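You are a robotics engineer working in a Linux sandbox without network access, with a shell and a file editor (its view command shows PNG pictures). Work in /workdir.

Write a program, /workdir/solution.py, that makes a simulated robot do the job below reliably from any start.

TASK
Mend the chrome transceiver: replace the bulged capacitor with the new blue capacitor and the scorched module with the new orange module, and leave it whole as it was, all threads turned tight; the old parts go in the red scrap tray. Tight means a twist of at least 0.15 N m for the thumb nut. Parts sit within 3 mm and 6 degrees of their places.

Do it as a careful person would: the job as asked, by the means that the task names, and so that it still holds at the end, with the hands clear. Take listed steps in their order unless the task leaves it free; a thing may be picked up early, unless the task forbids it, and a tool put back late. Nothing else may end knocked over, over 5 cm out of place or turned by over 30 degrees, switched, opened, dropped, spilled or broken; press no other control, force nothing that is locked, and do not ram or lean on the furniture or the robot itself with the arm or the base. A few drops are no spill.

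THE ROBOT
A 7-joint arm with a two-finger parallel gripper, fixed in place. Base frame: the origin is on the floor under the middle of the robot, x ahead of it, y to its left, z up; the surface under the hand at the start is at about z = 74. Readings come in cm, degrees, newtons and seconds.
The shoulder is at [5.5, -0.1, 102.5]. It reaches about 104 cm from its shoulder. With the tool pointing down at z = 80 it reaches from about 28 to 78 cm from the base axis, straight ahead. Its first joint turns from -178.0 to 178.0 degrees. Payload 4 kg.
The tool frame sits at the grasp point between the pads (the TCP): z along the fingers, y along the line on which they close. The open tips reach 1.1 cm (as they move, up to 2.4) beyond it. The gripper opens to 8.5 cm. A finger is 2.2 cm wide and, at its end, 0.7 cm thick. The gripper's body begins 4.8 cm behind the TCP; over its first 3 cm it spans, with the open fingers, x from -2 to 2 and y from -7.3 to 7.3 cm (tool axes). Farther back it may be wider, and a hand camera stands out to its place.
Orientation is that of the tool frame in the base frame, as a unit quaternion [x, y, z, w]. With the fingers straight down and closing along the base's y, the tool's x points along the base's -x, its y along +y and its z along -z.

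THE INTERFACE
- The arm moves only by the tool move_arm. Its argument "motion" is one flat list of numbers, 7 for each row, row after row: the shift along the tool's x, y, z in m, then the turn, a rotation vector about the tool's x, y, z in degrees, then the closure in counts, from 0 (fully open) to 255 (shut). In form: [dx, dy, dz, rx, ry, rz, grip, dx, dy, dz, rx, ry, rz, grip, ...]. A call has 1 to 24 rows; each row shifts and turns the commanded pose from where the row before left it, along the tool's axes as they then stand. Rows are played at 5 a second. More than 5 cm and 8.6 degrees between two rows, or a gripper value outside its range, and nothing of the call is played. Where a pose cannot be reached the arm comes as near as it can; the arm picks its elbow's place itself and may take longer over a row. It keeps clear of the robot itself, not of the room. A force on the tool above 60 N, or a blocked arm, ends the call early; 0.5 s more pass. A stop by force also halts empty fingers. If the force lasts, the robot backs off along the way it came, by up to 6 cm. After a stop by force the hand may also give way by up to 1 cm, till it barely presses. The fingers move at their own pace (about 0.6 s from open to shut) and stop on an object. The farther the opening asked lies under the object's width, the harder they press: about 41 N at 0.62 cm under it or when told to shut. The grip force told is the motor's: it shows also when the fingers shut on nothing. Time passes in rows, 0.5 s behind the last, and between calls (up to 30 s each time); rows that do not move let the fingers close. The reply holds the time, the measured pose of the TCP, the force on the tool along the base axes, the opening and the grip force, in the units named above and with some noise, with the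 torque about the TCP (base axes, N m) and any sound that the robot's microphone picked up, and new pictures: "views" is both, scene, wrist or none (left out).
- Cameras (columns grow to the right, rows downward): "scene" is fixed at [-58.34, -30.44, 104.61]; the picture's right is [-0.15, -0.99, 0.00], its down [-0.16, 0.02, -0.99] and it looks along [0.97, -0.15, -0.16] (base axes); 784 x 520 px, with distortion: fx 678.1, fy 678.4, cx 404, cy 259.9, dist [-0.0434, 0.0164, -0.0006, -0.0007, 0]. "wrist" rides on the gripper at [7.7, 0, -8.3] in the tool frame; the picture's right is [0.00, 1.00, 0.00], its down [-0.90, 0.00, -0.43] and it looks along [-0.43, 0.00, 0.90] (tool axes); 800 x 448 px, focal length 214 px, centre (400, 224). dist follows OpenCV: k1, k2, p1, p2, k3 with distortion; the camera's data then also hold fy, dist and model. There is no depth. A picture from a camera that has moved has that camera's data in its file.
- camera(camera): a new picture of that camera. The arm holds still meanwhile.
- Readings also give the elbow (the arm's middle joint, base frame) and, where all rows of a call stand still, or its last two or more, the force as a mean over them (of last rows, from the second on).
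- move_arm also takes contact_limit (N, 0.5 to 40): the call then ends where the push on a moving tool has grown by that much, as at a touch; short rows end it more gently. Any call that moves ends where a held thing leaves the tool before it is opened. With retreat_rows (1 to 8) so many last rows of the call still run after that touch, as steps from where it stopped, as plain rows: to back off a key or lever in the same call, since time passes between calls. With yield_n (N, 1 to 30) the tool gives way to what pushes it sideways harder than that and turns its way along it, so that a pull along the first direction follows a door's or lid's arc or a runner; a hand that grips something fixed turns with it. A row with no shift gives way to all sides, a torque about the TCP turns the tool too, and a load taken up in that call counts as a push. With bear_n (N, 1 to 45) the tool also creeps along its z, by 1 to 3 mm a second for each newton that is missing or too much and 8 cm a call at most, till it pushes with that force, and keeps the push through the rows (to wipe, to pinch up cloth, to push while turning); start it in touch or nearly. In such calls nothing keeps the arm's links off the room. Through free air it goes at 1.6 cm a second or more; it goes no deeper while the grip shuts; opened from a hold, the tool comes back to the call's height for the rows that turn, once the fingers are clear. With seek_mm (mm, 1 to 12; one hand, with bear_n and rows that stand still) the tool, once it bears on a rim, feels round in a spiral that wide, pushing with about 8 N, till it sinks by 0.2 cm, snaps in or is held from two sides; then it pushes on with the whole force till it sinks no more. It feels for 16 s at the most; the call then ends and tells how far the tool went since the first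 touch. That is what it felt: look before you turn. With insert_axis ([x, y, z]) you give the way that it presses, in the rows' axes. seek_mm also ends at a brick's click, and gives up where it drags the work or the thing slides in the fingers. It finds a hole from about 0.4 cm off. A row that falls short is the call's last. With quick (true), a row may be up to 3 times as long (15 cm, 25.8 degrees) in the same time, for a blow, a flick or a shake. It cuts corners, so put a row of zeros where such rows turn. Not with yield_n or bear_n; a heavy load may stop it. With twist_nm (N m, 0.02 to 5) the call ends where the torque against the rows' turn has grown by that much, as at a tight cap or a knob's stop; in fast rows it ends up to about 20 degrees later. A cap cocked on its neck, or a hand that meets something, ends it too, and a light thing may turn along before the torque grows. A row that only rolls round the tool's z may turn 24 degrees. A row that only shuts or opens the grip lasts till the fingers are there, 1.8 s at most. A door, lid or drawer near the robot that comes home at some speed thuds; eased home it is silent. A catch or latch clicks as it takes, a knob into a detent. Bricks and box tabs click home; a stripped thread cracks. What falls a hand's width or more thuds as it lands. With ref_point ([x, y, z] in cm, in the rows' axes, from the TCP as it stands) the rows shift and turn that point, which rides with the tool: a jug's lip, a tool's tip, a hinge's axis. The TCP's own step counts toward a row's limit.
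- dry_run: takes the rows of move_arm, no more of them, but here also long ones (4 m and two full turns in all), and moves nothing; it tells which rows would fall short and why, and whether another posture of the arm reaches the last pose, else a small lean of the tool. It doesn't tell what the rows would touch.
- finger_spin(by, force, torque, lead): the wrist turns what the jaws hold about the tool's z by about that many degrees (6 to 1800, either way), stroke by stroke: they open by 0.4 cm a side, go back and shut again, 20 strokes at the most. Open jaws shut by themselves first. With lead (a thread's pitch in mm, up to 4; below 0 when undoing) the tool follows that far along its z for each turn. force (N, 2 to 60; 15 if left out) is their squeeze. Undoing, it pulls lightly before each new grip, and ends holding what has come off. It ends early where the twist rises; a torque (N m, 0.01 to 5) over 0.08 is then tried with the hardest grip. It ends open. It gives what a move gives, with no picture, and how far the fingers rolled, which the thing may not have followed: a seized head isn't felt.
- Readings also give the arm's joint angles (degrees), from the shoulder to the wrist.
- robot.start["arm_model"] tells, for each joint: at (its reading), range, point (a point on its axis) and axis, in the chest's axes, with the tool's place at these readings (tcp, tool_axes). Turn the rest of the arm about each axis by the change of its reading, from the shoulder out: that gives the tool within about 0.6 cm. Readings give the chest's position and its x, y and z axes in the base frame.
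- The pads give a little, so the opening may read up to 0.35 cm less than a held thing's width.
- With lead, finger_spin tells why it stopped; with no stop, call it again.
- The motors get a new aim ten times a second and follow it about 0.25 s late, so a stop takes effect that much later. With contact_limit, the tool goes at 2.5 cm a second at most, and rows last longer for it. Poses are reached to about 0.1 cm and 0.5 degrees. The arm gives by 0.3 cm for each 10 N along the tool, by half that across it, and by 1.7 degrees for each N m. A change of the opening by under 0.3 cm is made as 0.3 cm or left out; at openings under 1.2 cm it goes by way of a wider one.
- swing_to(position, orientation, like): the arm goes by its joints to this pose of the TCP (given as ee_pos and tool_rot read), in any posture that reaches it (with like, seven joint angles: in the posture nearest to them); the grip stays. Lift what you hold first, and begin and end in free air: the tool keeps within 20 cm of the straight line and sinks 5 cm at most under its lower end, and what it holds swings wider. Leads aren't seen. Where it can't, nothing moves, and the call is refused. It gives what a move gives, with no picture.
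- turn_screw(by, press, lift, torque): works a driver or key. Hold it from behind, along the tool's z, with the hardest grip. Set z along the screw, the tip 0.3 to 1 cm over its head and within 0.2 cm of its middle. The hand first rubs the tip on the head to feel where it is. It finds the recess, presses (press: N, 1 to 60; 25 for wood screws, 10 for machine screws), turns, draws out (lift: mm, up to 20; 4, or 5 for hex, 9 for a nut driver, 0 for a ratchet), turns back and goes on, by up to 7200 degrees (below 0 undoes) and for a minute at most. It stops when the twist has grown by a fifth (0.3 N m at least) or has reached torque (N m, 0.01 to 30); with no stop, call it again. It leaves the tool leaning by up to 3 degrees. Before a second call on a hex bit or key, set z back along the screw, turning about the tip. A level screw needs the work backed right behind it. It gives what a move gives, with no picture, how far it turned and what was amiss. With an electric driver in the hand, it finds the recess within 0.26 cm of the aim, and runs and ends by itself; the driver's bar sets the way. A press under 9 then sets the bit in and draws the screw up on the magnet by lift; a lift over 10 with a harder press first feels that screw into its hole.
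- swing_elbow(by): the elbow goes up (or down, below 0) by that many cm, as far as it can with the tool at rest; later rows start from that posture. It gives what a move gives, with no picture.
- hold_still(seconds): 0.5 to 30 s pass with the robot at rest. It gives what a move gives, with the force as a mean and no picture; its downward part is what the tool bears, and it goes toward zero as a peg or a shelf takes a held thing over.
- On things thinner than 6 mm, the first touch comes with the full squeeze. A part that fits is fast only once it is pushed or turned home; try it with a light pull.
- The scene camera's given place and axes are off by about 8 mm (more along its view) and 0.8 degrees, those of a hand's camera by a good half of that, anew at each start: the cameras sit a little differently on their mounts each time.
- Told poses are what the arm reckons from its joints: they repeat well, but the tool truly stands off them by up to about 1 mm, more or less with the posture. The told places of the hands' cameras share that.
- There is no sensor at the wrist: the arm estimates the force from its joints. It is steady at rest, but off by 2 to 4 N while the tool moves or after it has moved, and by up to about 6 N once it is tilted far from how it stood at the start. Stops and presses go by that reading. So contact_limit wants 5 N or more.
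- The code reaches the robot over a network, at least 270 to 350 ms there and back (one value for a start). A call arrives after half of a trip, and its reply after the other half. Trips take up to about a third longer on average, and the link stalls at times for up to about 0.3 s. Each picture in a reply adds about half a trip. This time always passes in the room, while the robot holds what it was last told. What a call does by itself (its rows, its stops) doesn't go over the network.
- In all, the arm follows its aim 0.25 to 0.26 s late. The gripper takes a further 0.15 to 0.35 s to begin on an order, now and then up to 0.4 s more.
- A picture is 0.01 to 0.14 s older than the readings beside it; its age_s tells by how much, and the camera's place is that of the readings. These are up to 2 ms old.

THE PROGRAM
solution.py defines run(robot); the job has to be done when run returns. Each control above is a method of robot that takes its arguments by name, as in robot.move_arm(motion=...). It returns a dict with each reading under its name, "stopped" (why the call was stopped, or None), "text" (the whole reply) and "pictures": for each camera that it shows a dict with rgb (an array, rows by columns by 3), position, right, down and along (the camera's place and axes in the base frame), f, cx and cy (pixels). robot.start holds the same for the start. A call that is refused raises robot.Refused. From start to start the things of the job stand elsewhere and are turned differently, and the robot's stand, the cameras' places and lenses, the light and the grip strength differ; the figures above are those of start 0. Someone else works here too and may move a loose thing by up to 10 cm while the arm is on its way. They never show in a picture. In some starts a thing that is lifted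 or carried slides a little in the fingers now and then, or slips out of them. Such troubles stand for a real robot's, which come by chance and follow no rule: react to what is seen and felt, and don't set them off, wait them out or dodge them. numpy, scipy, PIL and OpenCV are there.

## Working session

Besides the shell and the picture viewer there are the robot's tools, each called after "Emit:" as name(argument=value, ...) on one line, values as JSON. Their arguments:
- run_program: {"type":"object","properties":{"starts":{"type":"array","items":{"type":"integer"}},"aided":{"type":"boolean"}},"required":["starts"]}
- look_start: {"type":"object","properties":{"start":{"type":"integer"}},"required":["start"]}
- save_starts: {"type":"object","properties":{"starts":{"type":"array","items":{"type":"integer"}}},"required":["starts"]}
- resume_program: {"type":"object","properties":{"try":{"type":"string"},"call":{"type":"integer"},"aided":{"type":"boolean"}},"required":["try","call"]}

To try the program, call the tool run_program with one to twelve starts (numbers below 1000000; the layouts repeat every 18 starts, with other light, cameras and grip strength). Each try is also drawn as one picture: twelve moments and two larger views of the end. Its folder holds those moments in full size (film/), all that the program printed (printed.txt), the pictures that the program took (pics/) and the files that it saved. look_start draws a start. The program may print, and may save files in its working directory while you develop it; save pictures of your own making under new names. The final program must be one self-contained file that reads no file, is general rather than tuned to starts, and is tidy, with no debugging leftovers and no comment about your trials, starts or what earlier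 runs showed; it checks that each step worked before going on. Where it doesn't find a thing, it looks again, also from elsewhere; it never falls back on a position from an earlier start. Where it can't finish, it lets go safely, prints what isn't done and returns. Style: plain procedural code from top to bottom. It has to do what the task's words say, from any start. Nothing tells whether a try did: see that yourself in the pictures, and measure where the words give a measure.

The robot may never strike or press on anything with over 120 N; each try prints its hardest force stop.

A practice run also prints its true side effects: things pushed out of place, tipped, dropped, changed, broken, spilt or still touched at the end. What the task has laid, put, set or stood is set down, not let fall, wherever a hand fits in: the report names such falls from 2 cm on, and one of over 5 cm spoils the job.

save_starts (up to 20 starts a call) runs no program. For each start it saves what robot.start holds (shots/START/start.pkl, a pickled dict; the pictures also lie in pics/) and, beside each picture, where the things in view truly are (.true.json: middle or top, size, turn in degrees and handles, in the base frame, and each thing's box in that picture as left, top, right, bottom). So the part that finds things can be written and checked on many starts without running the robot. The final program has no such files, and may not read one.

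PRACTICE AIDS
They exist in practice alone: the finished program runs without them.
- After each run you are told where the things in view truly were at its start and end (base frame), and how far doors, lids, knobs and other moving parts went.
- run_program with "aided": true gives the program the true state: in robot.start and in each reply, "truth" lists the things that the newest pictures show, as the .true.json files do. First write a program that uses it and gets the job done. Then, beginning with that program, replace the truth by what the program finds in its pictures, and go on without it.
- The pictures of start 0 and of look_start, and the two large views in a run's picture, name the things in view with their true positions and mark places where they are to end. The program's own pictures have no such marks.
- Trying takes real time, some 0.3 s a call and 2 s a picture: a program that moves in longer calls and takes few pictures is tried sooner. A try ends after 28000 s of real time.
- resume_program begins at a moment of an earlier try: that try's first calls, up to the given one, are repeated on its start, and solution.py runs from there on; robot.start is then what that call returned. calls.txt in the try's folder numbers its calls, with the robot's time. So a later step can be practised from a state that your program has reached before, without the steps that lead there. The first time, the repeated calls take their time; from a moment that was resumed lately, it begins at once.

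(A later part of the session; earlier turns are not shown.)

```bash
cd /workdir; ls -d runs/*; ls -la --time-style=full-iso runs/01[4-6]*/calls.txt; cat runs/014*/printed.txt | grep -v -E "T thumb nut -8|^chest|^elbow|^grip"| cut -c1-170 | head -50
```

```text
runs/002_start0
runs/003_start0
runs/004_start0
runs/005_start0
runs/006_start0
runs/007_start0
runs/008_start0
runs/009_start0
runs/010_start0
runs/011_start0
runs/012_start0
runs/013_start0
runs/014_start10
runs/014_start14
runs/014_start6
-rw-r--r-- 1 agent agent 1386 1970-01-01 00:00:00.000000000 +0000 runs/014_start10/calls.txt
-rw-r--r-- 1 agent agent 1387 1970-01-01 00:00:00.000000000 +0000 runs/014_start14/calls.txt
-rw-r--r-- 1 agent agent 1385 1970-01-01 00:00:00.000000000 +0000 runs/014_start6/calls.txt
swing [ -0.05 -12.01  99.96] e [-0.05 -0.01 -0.04] 0.28 F [-0.3 -0.3 -0.1] w 8.5 
31.2 17.742486476898193
go [ 8.87  0.02 83.45] e [ 0.07  0.02 -0.05] 0.36 F [-1.8 -1.4  0.5] w 3.85 
roll [ 8.9   0.01 83.41] e [ 0.1   0.01 -0.09] 0.23 F [-0.2 -0.5  2.8] w 3.85 
     35.1 [-56.0, 47.2, -5.0, 75.3, 4.4, 57.9, -4.7] [-0.21, -0.02, 0.1] 20
sign -1.0
roll [ 8.96  0.01 83.48] e [ 0.16  0.01 -0.02] 0.50 F [ 0.4 -0.   0. ] w 3.85 
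     38.0 [-24.4, 58.6, 61.4, 77.6, -51.6, 73.1, -112.7] [-0.11, 0.16, 0.03] 21
roll [ 8.95 -0.07 83.48] e [ 0.15 -0.07 -0.02] 0.44 F [-0.7 -6.6  0.3] w 2.73 
     43.9 [-81.7, 64.6, -66.8, 74.6, 58.8, 76.9, 116.0] [0.0, -0.16, -0.05] 27
   T thumb nut 8.77 -0.0 81.5 166.0 0 [80.3, 82.8]
   T transceiver chassis -0.07 -0.64 77.7 -135.0 0 [74.0, 81.4]
roll [ 8.93  0.01 83.61] e [0.13 0.01 0.03] 0.50 F [-0.4 -1.6  0.5] w 3.64 
     52.2 [-23.0, 60.7, 66.2, 77.5, -55.2, 76.0, -110.9] [-0.22, -0.14, -0.11] 32
roll [ 8.94 -0.1  83.61] e [ 0.14 -0.1   0.03] 0.23 F [-1.1 -4.7  1.8] w 2.73 
     57.9 [-80.5, 62.1, -62.0, 74.5, 54.4, 74.2, 118.0] [-0.4, 0.36, -0.18] 38
   T thumb nut 8.77 -0.0 81.6 107.0 0 [80.4, 82.9]
   T transceiver chassis -0.07 -0.64 77.7 -135.0 0 [74.0, 81.4]
roll [ 8.82 -0.01 83.59] e [ 0.02 -0.01 -0.08] 0.50 F [-0.4  0.   0.8] w 3.64 
     66.0 [-25.5, 57.0, 58.0, 77.4, -48.7, 71.5, -114.4] [-0.1, 0.1, 0.08] 42
roll [ 8.91 -0.1  83.74] e [ 0.11 -0.1   0.07] 0.20 F [-0.8 -6.5  3.4] w 2.73 
     71.8 [-81.7, 64.5, -67.2, 74.3, 58.7, 77.3, 116.0] [-0.38, -0.06, -0.11] 49
   T thumb nut 8.77 -0.0 81.7 48.0 0 [80.4, 82.9]
   T transceiver chassis -0.07 -0.64 77.7 -135.0 0 [74.0, 81.4]
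roll [ 8.9   0.02 83.7 ] e [ 0.1   0.02 -0.05] 0.50 F [-0.3 -0.8  0.9] w 3.64 
     79.8 [-23.0, 60.4, 65.9, 77.5, -55.0, 75.8, -111.0] [-0.15, 0.02, -0.08] 54
roll [ 8.95 -0.1  83.76] e [ 0.15 -0.1   0.01] 0.30 F [-1.6 -5.7  2. ] w 2.69 
     85.6 [-80.7, 62.2, -62.6, 74.5, 54.8, 74.6, 118.0] [-0.4, 0.24, 0.0] 59
   T thumb nut 8.77 -0.0 81.8 -11.0 0 [80.5, 83.0]
   T transceiver chassis -0.07 -0.64 77.7 -135.0 0 [74.0, 81.4]
roll [ 8.86  0.02 83.76] e [ 0.06  0.02 -0.07] 0.36 F [-0.2 -0.1 -0.2] w 3.64 
     93.5 [-21.8, 62.7, 70.4, 77.5, -58.5, 78.7, -109.0] [0.06, 0.13, 0.17] 64
roll [ 8.97 -0.06 83.83] e [ 0.17 -0.06 -0.  ] 0.38 F [-1.  -5.8 -0.5] w 2.69 
     99.3 [-79.8, 60.7, -59.4, 74.3, 51.9, 73.0, 119.5] [-0.18, 0.05, -0.22] 70
   T thumb nut 8.77 -0.0 81.9 -70.0 0 [80.6, 83.1]
   T transceiver chassis -0.07 -0.64 77.7 -135.0 0 [74.0, 81.4]
roll [ 8.84  0.01 83.85] e [ 0.04  0.01 -0.06] 0.33 F [ 0.7  0.4 -0.2] w 3.64 
     107.9 [-22.5, 61.9, 68.6, 76.9, -56.9, 78.2, -110.1] [-0.01, 0.06, -0.03] 75
roll [ 8.95 -0.1  83.88] e [ 0.15 -0.1  -0.03] 0.16 F [-0.7 -4.   0.1] w 2.69 
     113.6 [-81.2, 62.9, -64.4, 74.4, 56.0, 75.5, 117.3] [-0.08, 0.18, -0.26] 81
   T thumb nut 8.77 -0.0 81.9 -129.0 0 [80.7, 83.2]
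   T transceiver chassis -0.07 -0.64 77.7 -135.0 0 [74.0, 81.4]
roll [ 8.85 -0.   83.95] e [ 0.05 -0.   -0.05] 0.42 F [-2.8 -0.4  0.1] w 3.6 
     121.8 [-24.0, 58.6, 62.4, 77.4, -51.9, 73.9, -112.5] [-0.55, 0.28, -0.09] 86
roll [ 8.94 -0.08 83.99] e [ 0.14 -0.08 -0.01] 0.28 F [-0.6 -6.2  0.6] w 2.69 
     127.5 [-80.8, 62.1, -62.9, 74.4, 54.9, 74.8, 117.8] [-0.11, 0.0, -0.05] 92
   T thumb nut 8.77 -0.0 82.0 172.0 0 [80.8, 83.3]
   T transceiver chassis -0.07 -0.64 77.7 -135.0 0 [74.0, 81.4]
roll [ 8.85 -0.   84.09] e [ 0.05 -0.    0.01] 0.56 F [ 0.4 -1.1  1. ] w 3.6 
     135.4 [-22.1, 61.6, 68.9, 77.3, -56.8, 77.9, -110.2] [-0.23, -0.07, 0.03] 97
```

```bash
cd /workdir; ls; cat lib.py; cat dev.py; cat mont.py; ls runs; ls runs/014_start6 runs/014_start6/pics; cat shots/0/pics/*wrist*.true.json | head -150
```

```text
dev.py
lib.py
mont.py
pics
runs
shots
solution.py
start0
v
import numpy as np, cv2, json, pickle
from scipy.spatial.transform import Rotation as Rot
np.set_printoptions(suppress=True)
def pose(r): return np.array(r['ee_pos'],float), Rot.from_quat(r['tool_rot']).as_matrix()
c=np.array([35.83,-43.03,0]); ey=np.array([1,-1,0])/2**.5; ex=np.array([-1,-1,0])/2**.5
E=np.column_stack([ex,ey,[0,0,1]])
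def P(x,y,z): return c+x*ex+y*ey+[0,0,z]
def D(yaw,tilt=0):
    a=np.radians(yaw+Y0)
    x=np.array([np.cos(a),np.sin(a),0]); z=np.array([0,0,-1.])
    return np.column_stack([x,np.cross(z,x),z])@Rot.from_euler('y',tilt,degrees=True).as_matrix()
def rows_to(p0,R0,p1,R1,grip,step=4.5,turn=8.0):
    rv=Rot.from_matrix(R0.T@R1).as_rotvec()
    n=int(max(1,np.ceil(np.linalg.norm(p1-p0)/step),np.ceil(np.degrees(np.linalg.norm(rv))/turn)))
    rows=[];R=R0
    for i in range(n):
        d=R.T@(p1-p0)/n/100
        rows.append([*d,*np.degrees(rv/n),grip])
        R=R@Rot.from_rotvec(rv/n).as_matrix()
    return rows
def G(w): return int(round(np.clip((8.51-w)/8.51*255*0.995,0,255)))
class Arm:
    def __init__(s,robot,grip=0):
        s.r=robot; s.last=robot.start; s.grip=grip; s.p,s.R=pose(s.last); s.quiet=False
    def rep(s,tag):
        r=s.last; p,R=pose(r)
        ex_=[l[:200] for l in r['text'].split('\n') if not l.startswith(('chest','elbow','joint','tool_rot','time','ee_pos','contact_f','wrist_t','width','grasp','mean','stopped in row','stops so'))]
        print(tag,np.round((p-c)@E,2),'e',np.round((p-s.p)@E,2),'%.2f'%np.degrees(Rot.from_matrix(s.R.T@R).magnitude()),'F',np.round(np.array(r.get('mean force',r['contact_force']))@E,1),'w',r['width'],'STOP' if r['stopped'] else '',*ex_)
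    def swing(s,p,R):
        az=np.degrees(np.arctan2(p[1],p[0]-5.5)); q7=(np.degrees(np.arctan2(R[1,0],R[0,0]))-az+180)%360-180
        s.last=s.r.swing_to(position=list(p),orientation=list(Rot.from_matrix(R).as_quat()),like=[az,35,0,85,0,60,q7]); s.p,s.R=np.array(p),R; s.rep('swing')
    def go(s,p,R=None,views=None,step=4.5,turn=8.0,still=0,tag=None,**kw):
        R=s.R if R is None else R; p=np.array(p,float); p0=s.p
        rows=rows_to(s.p,s.R,p,R,s.grip,step,turn)+[[0]*6+[s.grip]]*(still or (2 if views else 0))
        while rows:
            part,rows=rows[:24],rows[24:]
            k=dict(kw)
            if views and not rows: k['views']=views
            s.last=s.r.move_arm(motion=[float(v) for r in part for v in r],**k)
            if s.last['stopped']: break
        s.p,s.R=p,R
        if s.last['stopped']:
            d=(p-p0)/max(1e-9,np.linalg.norm(p-p0)); s.p=p0+d*((pose(s.last)[0]-p0)@d)
        if kw or tag or np.linalg.norm(pose(s.last)[0]-s.p)>0.15: s.rep(tag or 'go')
        if 'out of reach' in s.last['text'] or (s.last['stopped'] and not kw): s.rep('FAIL'); raise RuntimeError('short')
        if 'bear_n' in kw: s.p=pose(s.last)[0]
        return s.last
    def set_grip(s,g,**kw):
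        s.grip=g; s.last=s.r.move_arm(motion=[0,0,0,0,0,0,g],**kw); s.rep('grip'); return s.last
def tr(a,*n):
    for t in a.last['truth']:
        if any(k in t['name'] for k in n) and 'centre' in t:
            d=np.array(t['centre'])-c; print('   T',t['name'],round(d@ex,2),round(d@ey,2),d[2],t['yaw'],t['tilt'],t['foot_top_z'])
def tp(a,n):
    return [np.array(t['centre']) for t in a.last['truth'] if n in t['name'] and 'centre' in t][0]
def sync(a):
    p,R=a.p,a.R
    a.go(p,still=2); a.p,a.R=pose(a.last); a.go(p,R,still=2)
def setframe(robot):
    global c,ex,ey,E,Y0
    t=[t for t in robot.start['truth'] if t['name']=='chrome cover'][0]; Y0=t['yaw']; y=np.radians(Y0)
    c=np.array(t['centre'][:2]+[0.]); ex=np.array([np.cos(y),np.sin(y),0]); ey=np.array([-np.sin(y),np.cos(y),0]); E=np.column_stack([ex,ey,[0,0,1]])
Y0=-135
import numpy as np, cv2, json
from scipy.spatial.transform import Rotation as Rot
def load(f):
    d=json.load(open(f+'.json')); d={k:(np.array(v) if isinstance(v,list) else v) for k,v in d.items()}
    d['rgb']=cv2.imread(f+'.png')[:,:,::-1].copy(); return d
def proj(d,X):
    q=(X-d['position'])@np.array([d['right'],d['down'],d['along']]).T
    x,y=q[...,0]/q[...,2],q[...,1]/q[...,2]
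    if 'dist' in d:
        k1,k2,p1,p2,k3=d['dist']; r=x*x+y*y; s=1+k1*r+k2*r*r
        x,y=x*s+2*p1*x*y+p2*(r+2*x*x),y*s+p1*(r+2*y*y)+2*p2*x*y
    u=np.stack([d['f']*x+d['cx'],d.get('fy',d['f'])*y+d['cy']],-1); u[q[...,2]<=0]=-1e4
    return u
def rect(d,o,u,v,ur,vr,s,grid=1,gain=1):
    U,V=np.meshgrid(np.arange(ur[0],ur[1],1/s),np.arange(vr[1],vr[0],-1/s))
    m=(proj(d,o+U[...,None]*u+V[...,None]*v)-0.5).astype(np.float32)
    im=cv2.remap(d['rgb'],m[...,0],m[...,1],cv2.INTER_CUBIC)[:,:,::-1]
    im=(255*(im/255.)**(1/gain)).astype(np.uint8).copy()
    if grid:
        o2=im.copy()
        for a in np.arange(np.ceil(ur[0]/grid)*grid,ur[1],grid):
            x=int(round((a-ur[0])*s)); cv2.line(o2,(x,0),(x,im.shape[0]),(0,255,255) if a else (0,0,255),1); cv2.putText(im,'%g'%a,(x+2,10),0,0.33,(0,255,255),1);cv2.putText(o2,'%g'%a,(x+2,10),0,0.33,(0,255,255),1)
        for a in np.arange(np.ceil(vr[0]/grid)*grid,vr[1],grid):
            y=int(round((vr[1]-a)*s)); cv2.line(o2,(0,y),(im.shape[1],y),(0,255,255) if a else (0,0,255),1); cv2.putText(im,'%g'%a,(2,y-2),0,0.33,(0,255,255),1); cv2.putText(o2,'%g'%a,(2,y-2),0,0.33,(0,255,255),1)
        im=cv2.addWeighted(im,0.72,o2,0.28,0)
    return im
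def truth(s):
    T={}
    for c in ('scene','wrist'):
        for t in json.load(open(f'shots/{s}/pics/000_{c}.true.json'))['things']:
            if 'centre' in t: T[t['name']]=t
    return T
def frame(s):
    t=truth(s)['chrome cover']; a=np.radians(t['yaw'])
    return np.array(t['centre'][:2]+[0.]),np.array([np.cos(a),np.sin(a),0]),np.array([-np.sin(a),np.cos(a),0])
import sys,cv2,numpy as np
# mont.py out cols scale [crop=x0,y0,x1,y1] files...
out,cols,sc=sys.argv[1],int(sys.argv[2]),float(sys.argv[3]); fs=sys.argv[4:]
crop=None
if fs[0].startswith('crop='): crop=[int(x) for x in fs[0][5:].split(',')]; fs=fs[1:]
ims=[]
for f in fs:
    a=cv2.imread(f)
    if crop: a=a[crop[1]:crop[3],crop[0]:crop[2]]
    a=cv2.resize(a,None,fx=sc,fy=sc,interpolation=cv2.INTER_CUBIC if sc>1 else cv2.INTER_AREA)
    p=f.split('/'); cv2.putText(a,(p[1] if len(p)>2 else '')+' '+p[-1][:-4],(4,14),0,0.45,(0,255,255),1)
    ims.append(a)
h=max(a.shape[0] for a in ims);w=max(a.shape[1] for a in ims)
ims=[np.pad(a,((0,h-a.shape[0]),(0,w-a.shape[1]),(0,0))) for a in ims]
while len(ims)%cols: ims.append(np.zeros_like(ims[0]))
cv2.imwrite(out,np.vstack([np.hstack(ims[i:i+cols]) for i in range(0,len(ims),cols)]))
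002_start0
003_start0
004_start0
005_start0
006_start0
007_start0
008_start0
009_start0
010_start0
011_start0
012_start0
013_start0
014_start10
014_start14
014_start6
runs/014_start6:
calls.txt
film
film.png
pics
printed.txt
solution.py

runs/014_start6/pics:
000_scene.json
000_scene.png
000_wrist.json
000_wrist.png
003_wrist.json
003_wrist.png
004_wrist.json
004_wrist.png
005_wrist.json
005_wrist.png
007_wrist.json
007_wrist.png
008_wrist.json
008_wrist.png
012_wrist.json
012_wrist.png
013_wrist.json
013_wrist.png
061_wrist.json
061_wrist.png
095_wrist.json
095_wrist.png
097_wrist.json
097_wrist.png
{"time_s": 0.0, "things": [{"name": "chrome cover", "centre": [35.9, -43.0, 81.0], "size": [21.5, 16.4, 4.4], "yaw": -135.0, "tilt": 0, "foot_top_z": [78.8, 83.2], "box": [339, 248, 479, 356]}, {"name": "blue capacitor", "centre": [13.0, -44.6, 74.9], "size": [1.8, 1.8, 2.4], "yaw": 133.0, "tilt": 90, "foot_top_z": [74.0, 75.8], "box": [394, 179, 410, 195]}, {"name": "orange module", "centre": [26.3, -52.7, 75.2], "size": [3.0, 2.0, 2.4], "yaw": 77.0, "tilt": 0, "foot_top_z": [74.0, 76.4], "box": [350, 247, 369, 264]}, {"name": "thumb nut", "centre": [42.1, -36.8, 81.4], "size": [2.7, 2.7, 2.5], "yaw": -135.0, "tilt": 0, "foot_top_z": [80.2, 82.7], "box": [435, 331, 450, 350]}, {"name": "thumb nut", "centre": [29.7, -49.2, 81.4], "size": [2.7, 2.7, 2.5], "yaw": -135.0, "tilt": 0, "foot_top_z": [80.2, 82.7], "box": [367, 283, 384, 303]}, {"name": "red scrap tray", "top": [18.7, -59.4, 74.4], "size": [11.4, 7.9], "yaw": 58.0}, {"name": "red scrap tray", "centre": [18.7, -59.4, 75.1], "size": [12.0, 8.5, 2.2], "yaw": 58.0, "tilt": 0, "foot_top_z": [74.0, 76.2], "box": [277, 182, 358, 252]}, {"name": "transceiver chassis", "centre": [35.5, -42.5, 77.7], "size": [21.0, 17.7, 7.4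], "yaw": -135.0, "tilt": 0, "foot_top_z": [74.0, 81.4], "box": [343, 236, 478, 316]}, {"name": "short bubble sheet", "centre": [6.9, -68.4, 74.2], "corners": [[3.4, -55.0, 74.2], [-6.5, -64.9, 74.2], [10.4, -81.9, 74.2], [20.3, -72.0, 74.2]], "top_z": 74.2, "own_corners": [[3.4, -55.0, 74.2], [-6.5, -64.9, 74.2], [10.4, -81.9, 74.2], [20.3, -72.0, 74.2]], "lies_open": 1.0, "box": [176, 40, 333, 224]}]}
```

```bash
cd /workdir; cat runs/014_start6/solution.py; cat runs/014_start6/printed.txt | head -80; for s in 6 10 14; do ls runs/014_start$s/pics/*.png | tr '\n' ' '; echo; done; python mont.py v/a.png 2 1 runs/014_start6/pics/000_wrist.png runs/014_start6/pics/00[3-8]_wrist.png runs/014_start6/pics/01[23]_wrist.png
```

```text
exec(open('/workdir/lib.py').read())
import time
def run(robot):
    setframe(robot); t0=time.time()
    a=Arm(robot,0); up=np.array([0,0,1.])
    a.swing(P(0,-12,100),D(90)); a.go(a.p,views='wrist')
    a.go(P(18,-12,96),D(90),views='wrist')
    a.go(P(-22,-14,96),D(90),views='wrist')
    a.go(P(0,-6,90),D(90),views='wrist')
    a.go(P(4,-1,90),D(180),views='wrist')
    a.go(P(-4,-1,90),D(0),views='wrist')
    a.grip=G(3.8)
    a.go(P(8.8,0,88),D(90),views='wrist')
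    print(a.last['time_s'],time.time()-t0)
    a.go(P(8.8,0,83.5),contact_limit=8)
    def roll(deg,grip,lead=0,**kw):
        n=int(np.ceil(abs(deg)/23.9)); rows=[[0,0,0,0,0,0,grip]]*(grip!=a.grip)+[[0,0,0,0,0,deg/n,grip]]*n; a.grip=grip
        a.last=robot.move_arm(motion=[float(v) for r in rows for v in r],**kw); a.R=a.R@Rot.from_euler('z',deg,degrees=True).as_matrix()
        a.rep('roll'); print('    ',a.last['time_s'],a.last['joint angles'],a.last['wrist_torque'],round(time.time()-t0))
    q7=a.last['joint angles'][6]
    roll(10,a.grip); s=np.sign(a.last['joint angles'][6]-q7); print('sign',s)
    q7=a.last['joint angles'][6]
    roll(150-s*q7,a.grip)
    for k in range(8):
        roll(-300,255); tr(a,'nut','chassis')
        if k<7:
            a.set_grip(G(3.6)); a.go(a.p+0.083*up)
            roll(300,G(3.6))
    a.go(a.p+2*up,contact_limit=8,views='wrist'); tr(a,'nut')
    a.go(a.p-2.5*up,contact_limit=7); tr(a,'nut')
    for k in range(6):
        roll(300,255,twist_nm=0.15); tr(a,'nut','chassis')
        a.set_grip(G(3.6)); a.go(a.p-0.083*up)
        roll(-300,G(3.6))
    for k in range(2):
        a.last=robot.finger_spin(by=600 if k==0 else 90,force=20,torque=0.25,lead=1.0); a.p,a.R=pose(a.last); a.rep('spin'); print(a.last['text'])
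        a.go(a.p,views='wrist'); tr(a,'nut','chassis')
    print(time.time()-t0)
swing [  0.02 -11.97  99.96] e [ 0.02  0.03 -0.04] 0.25 F [ 0.6  0.1 -1.8] w 8.51 
30.1 16.693212747573853
go [ 8.88  0.01 83.41] e [ 0.08  0.01 -0.09] 0.29 F [1.1 1.3 2.1] w 3.84 
roll [ 8.9  -0.02 83.52] e [ 0.1  -0.02  0.02] 0.23 F [1.3 1.  0.4] w 3.84 
     33.9 [-61.0, 48.2, -5.5, 73.0, 4.9, 59.3, -0.3] [0.26, -0.09, 0.02] 19
sign -1.0
roll [ 8.89 -0.01 83.47] e [ 0.09 -0.01 -0.03] 0.49 F [ 1.6  0.8 -2.5] w 3.84 
     36.9 [-29.7, 59.9, 62.3, 75.3, -52.7, 74.6, -112.8] [0.27, 0.05, 0.01] 20
roll [ 8.87 -0.04 83.47] e [ 0.07 -0.04 -0.03] 0.35 F [-2.2 -2.8 -1.6] w 2.69 
     42.7 [-84.1, 62.3, -60.5, 72.4, 53.6, 74.0, 119.8] [0.42, 0.29, 0.0] 26
   T thumb nut -8.77 0.0 81.4 -135.0 0 [80.2, 82.7]
   T thumb nut 8.77 -0.0 81.5 166.0 0 [80.3, 82.8]
   T transceiver chassis -0.0 -0.71 77.7 -135.0 0 [74.0, 81.4]
grip [ 8.88 -0.03 83.48] e [ 0.08 -0.03 -0.02] 0.55 F [-0.5  1.3 -1.1] w 3.65 
roll [ 8.83 -0.01 83.52] e [ 0.03 -0.01 -0.06] 0.59 F [ 0.5  1.9 -1.1] w 3.65 
     51.2 [-29.7, 59.8, 62.2, 75.2, -52.3, 74.6, -113.1] [0.22, 0.2, 0.14] 31
roll [ 8.9  -0.   83.57] e [ 0.1  -0.   -0.01] 0.17 F [-1.1 -3.  -0.7] w 2.69 
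     56.9 [-84.6, 63.1, -62.5, 72.1, 55.1, 75.2, 119.1] [0.15, 0.12, -0.14] 38
   T thumb nut -8.77 0.0 81.4 -135.0 0 [80.2, 82.7]
   T thumb nut 8.77 -0.0 81.6 107.0 0 [80.4, 82.9]
   T transceiver chassis -0.0 -0.71 77.7 -135.0 0 [74.0, 81.4]
grip [ 8.92  0.02 83.58] e [ 0.12  0.02 -0.  ] 0.20 F [-0.4 -0.8 -0.7] w 3.65 
roll [ 8.85  0.05 83.66] e [ 0.05  0.05 -0.01] 0.55 F [ 0.2 -0.4  0.4] w 3.65 
     65.0 [-28.0, 62.5, 68.3, 75.2, -57.3, 78.3, -110.7] [0.03, 0.11, -0.1] 42
roll [ 8.86 -0.01 83.69] e [ 0.06 -0.01  0.02] 0.21 F [-0.5 -4.3  0.6] w 2.69 
     70.7 [-85.0, 64.0, -64.3, 71.9, 56.4, 76.5, 118.8] [0.47, 0.08, -0.03] 49
   T thumb nut -8.77 0.0 81.4 -135.0 0 [80.2, 82.7]
   T thumb nut 8.77 -0.0 81.7 48.0 0 [80.4, 82.9]
   T transceiver chassis -0.0 -0.71 77.7 -135.0 0 [74.0, 81.4]
grip [ 8.87  0.01 83.71] e [0.07 0.01 0.04] 0.55 F [ 1.   0.7 -0.2] w 3.6 
roll [ 8.82  0.08 83.77] e [0.02 0.08 0.02] 0.45 F [ 0.8  1.2 -1.3] w 3.6 
     79.2 [-29.9, 59.5, 61.9, 74.9, -52.1, 74.8, -113.3] [0.28, 0.16, -0.03] 53
roll [ 8.9  -0.04 83.74] e [ 0.1  -0.04 -0.01] 0.33 F [-2.3 -3.5 -0.1] w 2.64 
     84.9 [-84.7, 63.1, -62.9, 72.2, 55.3, 75.5, 119.0] [0.15, 0.13, -0.12] 59
   T thumb nut -8.77 0.0 81.4 -135.0 0 [80.2, 82.7]
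   T thumb nut 8.77 -0.0 81.8 -11.0 0 [80.5, 83.0]
   T transceiver chassis -0.0 -0.71 77.7 -135.0 0 [74.0, 81.4]
grip [ 8.87  0.06 83.73] e [ 0.07  0.06 -0.02] 0.35 F [-0.9 -1.7 -0.3] w 3.6 
roll [ 8.83 -0.04 83.72] e [ 0.03 -0.04 -0.11] 0.30 F [ 0.1  0.6 -0.7] w 3.6 
     92.5 [-28.1, 62.3, 68.0, 75.2, -57.0, 78.2, -110.6] [0.14, 0.16, 0.07] 63
roll [ 8.87 -0.03 83.82] e [ 0.07 -0.03 -0.01] 0.39 F [-1.5 -3.9  0.6] w 2.64 
     98.2 [-85.0, 63.9, -64.6, 72.0, 56.7, 76.7, 118.6] [0.4, 0.23, -0.13] 69
   T thumb nut -8.77 0.0 81.4 -135.0 0 [80.2, 82.7]
   T thumb nut 8.77 -0.0 81.9 -70.0 0 [80.6, 83.1]
   T transceiver chassis -0.0 -0.71 77.7 -135.0 0 [74.0, 81.4]
grip [ 8.87 -0.02 83.83] e [ 0.07 -0.02 -0.  ] 0.67 F [ 0.4  0.1 -0.5] w 3.6 
roll [ 8.85  0.06 83.89] e [ 0.05  0.06 -0.02] 0.16 F [ 0.3  0.1 -0.4] w 3.6 
     106.8 [-30.6, 58.4, 59.7, 74.8, -50.0, 73.7, -113.9] [0.08, -0.01, 0.03] 74
roll [ 8.87 -0.04 83.91] e [ 0.07 -0.04 -0.  ] 0.27 F [-2.1 -2.3  0.4] w 2.64 
     112.8 [-83.0, 60.1, -56.5, 72.1, 49.5, 72.3, 122.1] [0.25, 0.34, -0.08] 81
   T thumb nut -8.77 0.0 81.4 -135.0 0 [80.2, 82.7]
   T thumb nut 8.77 -0.0 81.9 -129.0 0 [80.7, 83.2]
   T transceiver chassis -0.0 -0.71 77.7 -135.0 0 [74.0, 81.4]
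grip [ 8.91  0.01 83.89] e [ 0.11  0.01 -0.02] 0.20 F [-0.8 -0.3 -0.3] w 3.6 
roll [ 8.85  0.01 83.93] e [ 0.05  0.01 -0.07] 0.44 F [ 0.6 -0.7 -0.1] w 3.6 
     120.5 [-29.2, 60.7, 64.6, 74.3, -53.8, 76.9, -112.4] [0.01, 0.0, -0.02] 85
roll [ 8.87 -0.05 83.99] e [ 0.07 -0.05 -0.01] 0.26 F [-0.  -2.1 -0.4] w 2.64 
     126.2 [-85.4, 64.5, -66.1, 71.9, 57.9, 77.7, 117.7] [0.28, 0.05, -0.05] 91
   T thumb nut -8.77 0.0 81.4 -135.0 0 [80.2, 82.7]
   T thumb nut 8.77 -0.0 82.0 171.0 0 [80.8, 83.3]
   T transceiver chassis -0.0 -0.71 77.7 -135.0 0 [74.0, 81.4]
grip [ 8.94 -0.01 83.9 ] e [ 0.14 -0.01 -0.1 ] 0.26 F [ 1.3 -0.2 -0.6] w 3.6 
roll [ 8.87 -0.01 84.06] e [ 0.07 -0.01 -0.02] 0.35 F [0.6 1.7 0.6] w 3.6 
     133.8 [-28.9, 61.3, 66.2, 74.4, -55.0, 77.9, -111.7] [0.26, 0.28, -0.05] 95
roll [ 8.87 -0.04 84.02] e [ 0.07 -0.04 -0.06] 0.12 F [1.1 0.5 0.6] w 2.64 
     139.6 [-83.9, 61.6, -59.9, 71.7, 52.1, 74.3, 120.7] [0.28, 0.09, -0.07] 101
   T thumb nut -8.77 0.0 81.4 -135.0 0 [80.2, 82.7]
   T thumb nut 8.84 0.07 82.1 111.0 0 [80.8, 83.3]
   T transceiver chassis -0.0 -0.71 77.7 -135.0 0 [74.0, 81.4]
go [ 8.92 -0.03 86.05] e [ 0.12 -0.03 -0.03] 0.20 F [-0.4  1.  -2.3] w 2.64 
   T thumb nut -8.77 0.0 81.4 -135.0 0 [80.2, 82.7]
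   T thumb nut 8.84 0.07 84.1 110.0 0 [82.8, 85.3]
go [ 8.93  0.01 84.56] e [0.13 0.01 0.  ] 0.20 F [0.4 0.4 0.9] w 2.64 STOP
   T thumb nut -8.77 0.0 81.4 -135.0 0 [80.2, 82.7]
   T thumb nut 8.84 0.07 82.6 110.0 0 [81.3, 83.9]
roll [ 8.87  0.01 84.47] e [ 0.07  0.01 -0.09] 91.86 F [ 0.2  1.8 -0.5] w 2.64 STOP
     145.3 [-76.2, 53.1, -37.7, 71.7, 32.4, 65.7, 100.1] [0.22, 0.29, -0.02] 107
   T thumb nut -8.77 0.0 81.4 -135.0 0 [80.2, 82.7]
   T thumb nut 8.84 0.07 82.5 79.0 0 [81.2, 83.7]
   T transceiver chassis -0.0 -0.71 77.7 -135.0 0 [74.0, 81.4]
runs/014_start6/pics/000_scene.png runs/014_start6/pics/000_wrist.png runs/014_start6/pics/003_wrist.png runs/014_start6/pics/004_wrist.png runs/014_start6/pics/005_wrist.png runs/014_start6/pics/007_wrist.png runs/014_start6/pics/008_wrist.png runs/014_start6/pics/012_wrist.png runs/014_start6/pics/013_wrist.png runs/014_start6/pics/061_wrist.png runs/014_start6/pics/095_wrist.png runs/014_start6/pics/097_wrist.png 
runs/014_start10/pics/000_scene.png runs/014_start10/pics/000_wrist.png runs/014_start10/pics/003_wrist.png runs/014_start10/pics/004_wrist.png runs/014_start10/pics/005_wrist.png runs/014_start10/pics/007_wrist.png runs/014_start10/pics/008_wrist.png runs/014_start10/pics/012_wrist.png runs/014_start10/pics/013_wrist.png runs/014_start10/pics/061_wrist.png runs/014_start10/pics/095_wrist.png runs/014_start10/pics/097_wrist.png 
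runs/014_start14/pics/000_scene.png runs/014_start14/pics/000_wrist.png runs/014_start14/pics/003_wrist.png runs/014_start14/pics/004_wrist.png runs/014_start14/pics/005_wrist.png runs/014_start14/pics/007_wrist.png runs/014_start14/pics/008_wrist.png runs/014_start14/pics/012_wrist.png runs/014_start14/pics/013_wrist.png runs/014_start14/pics/061_wrist.png runs/014_start14/pics/095_wrist.png runs/014_start14/pics/097_wrist.png 
```

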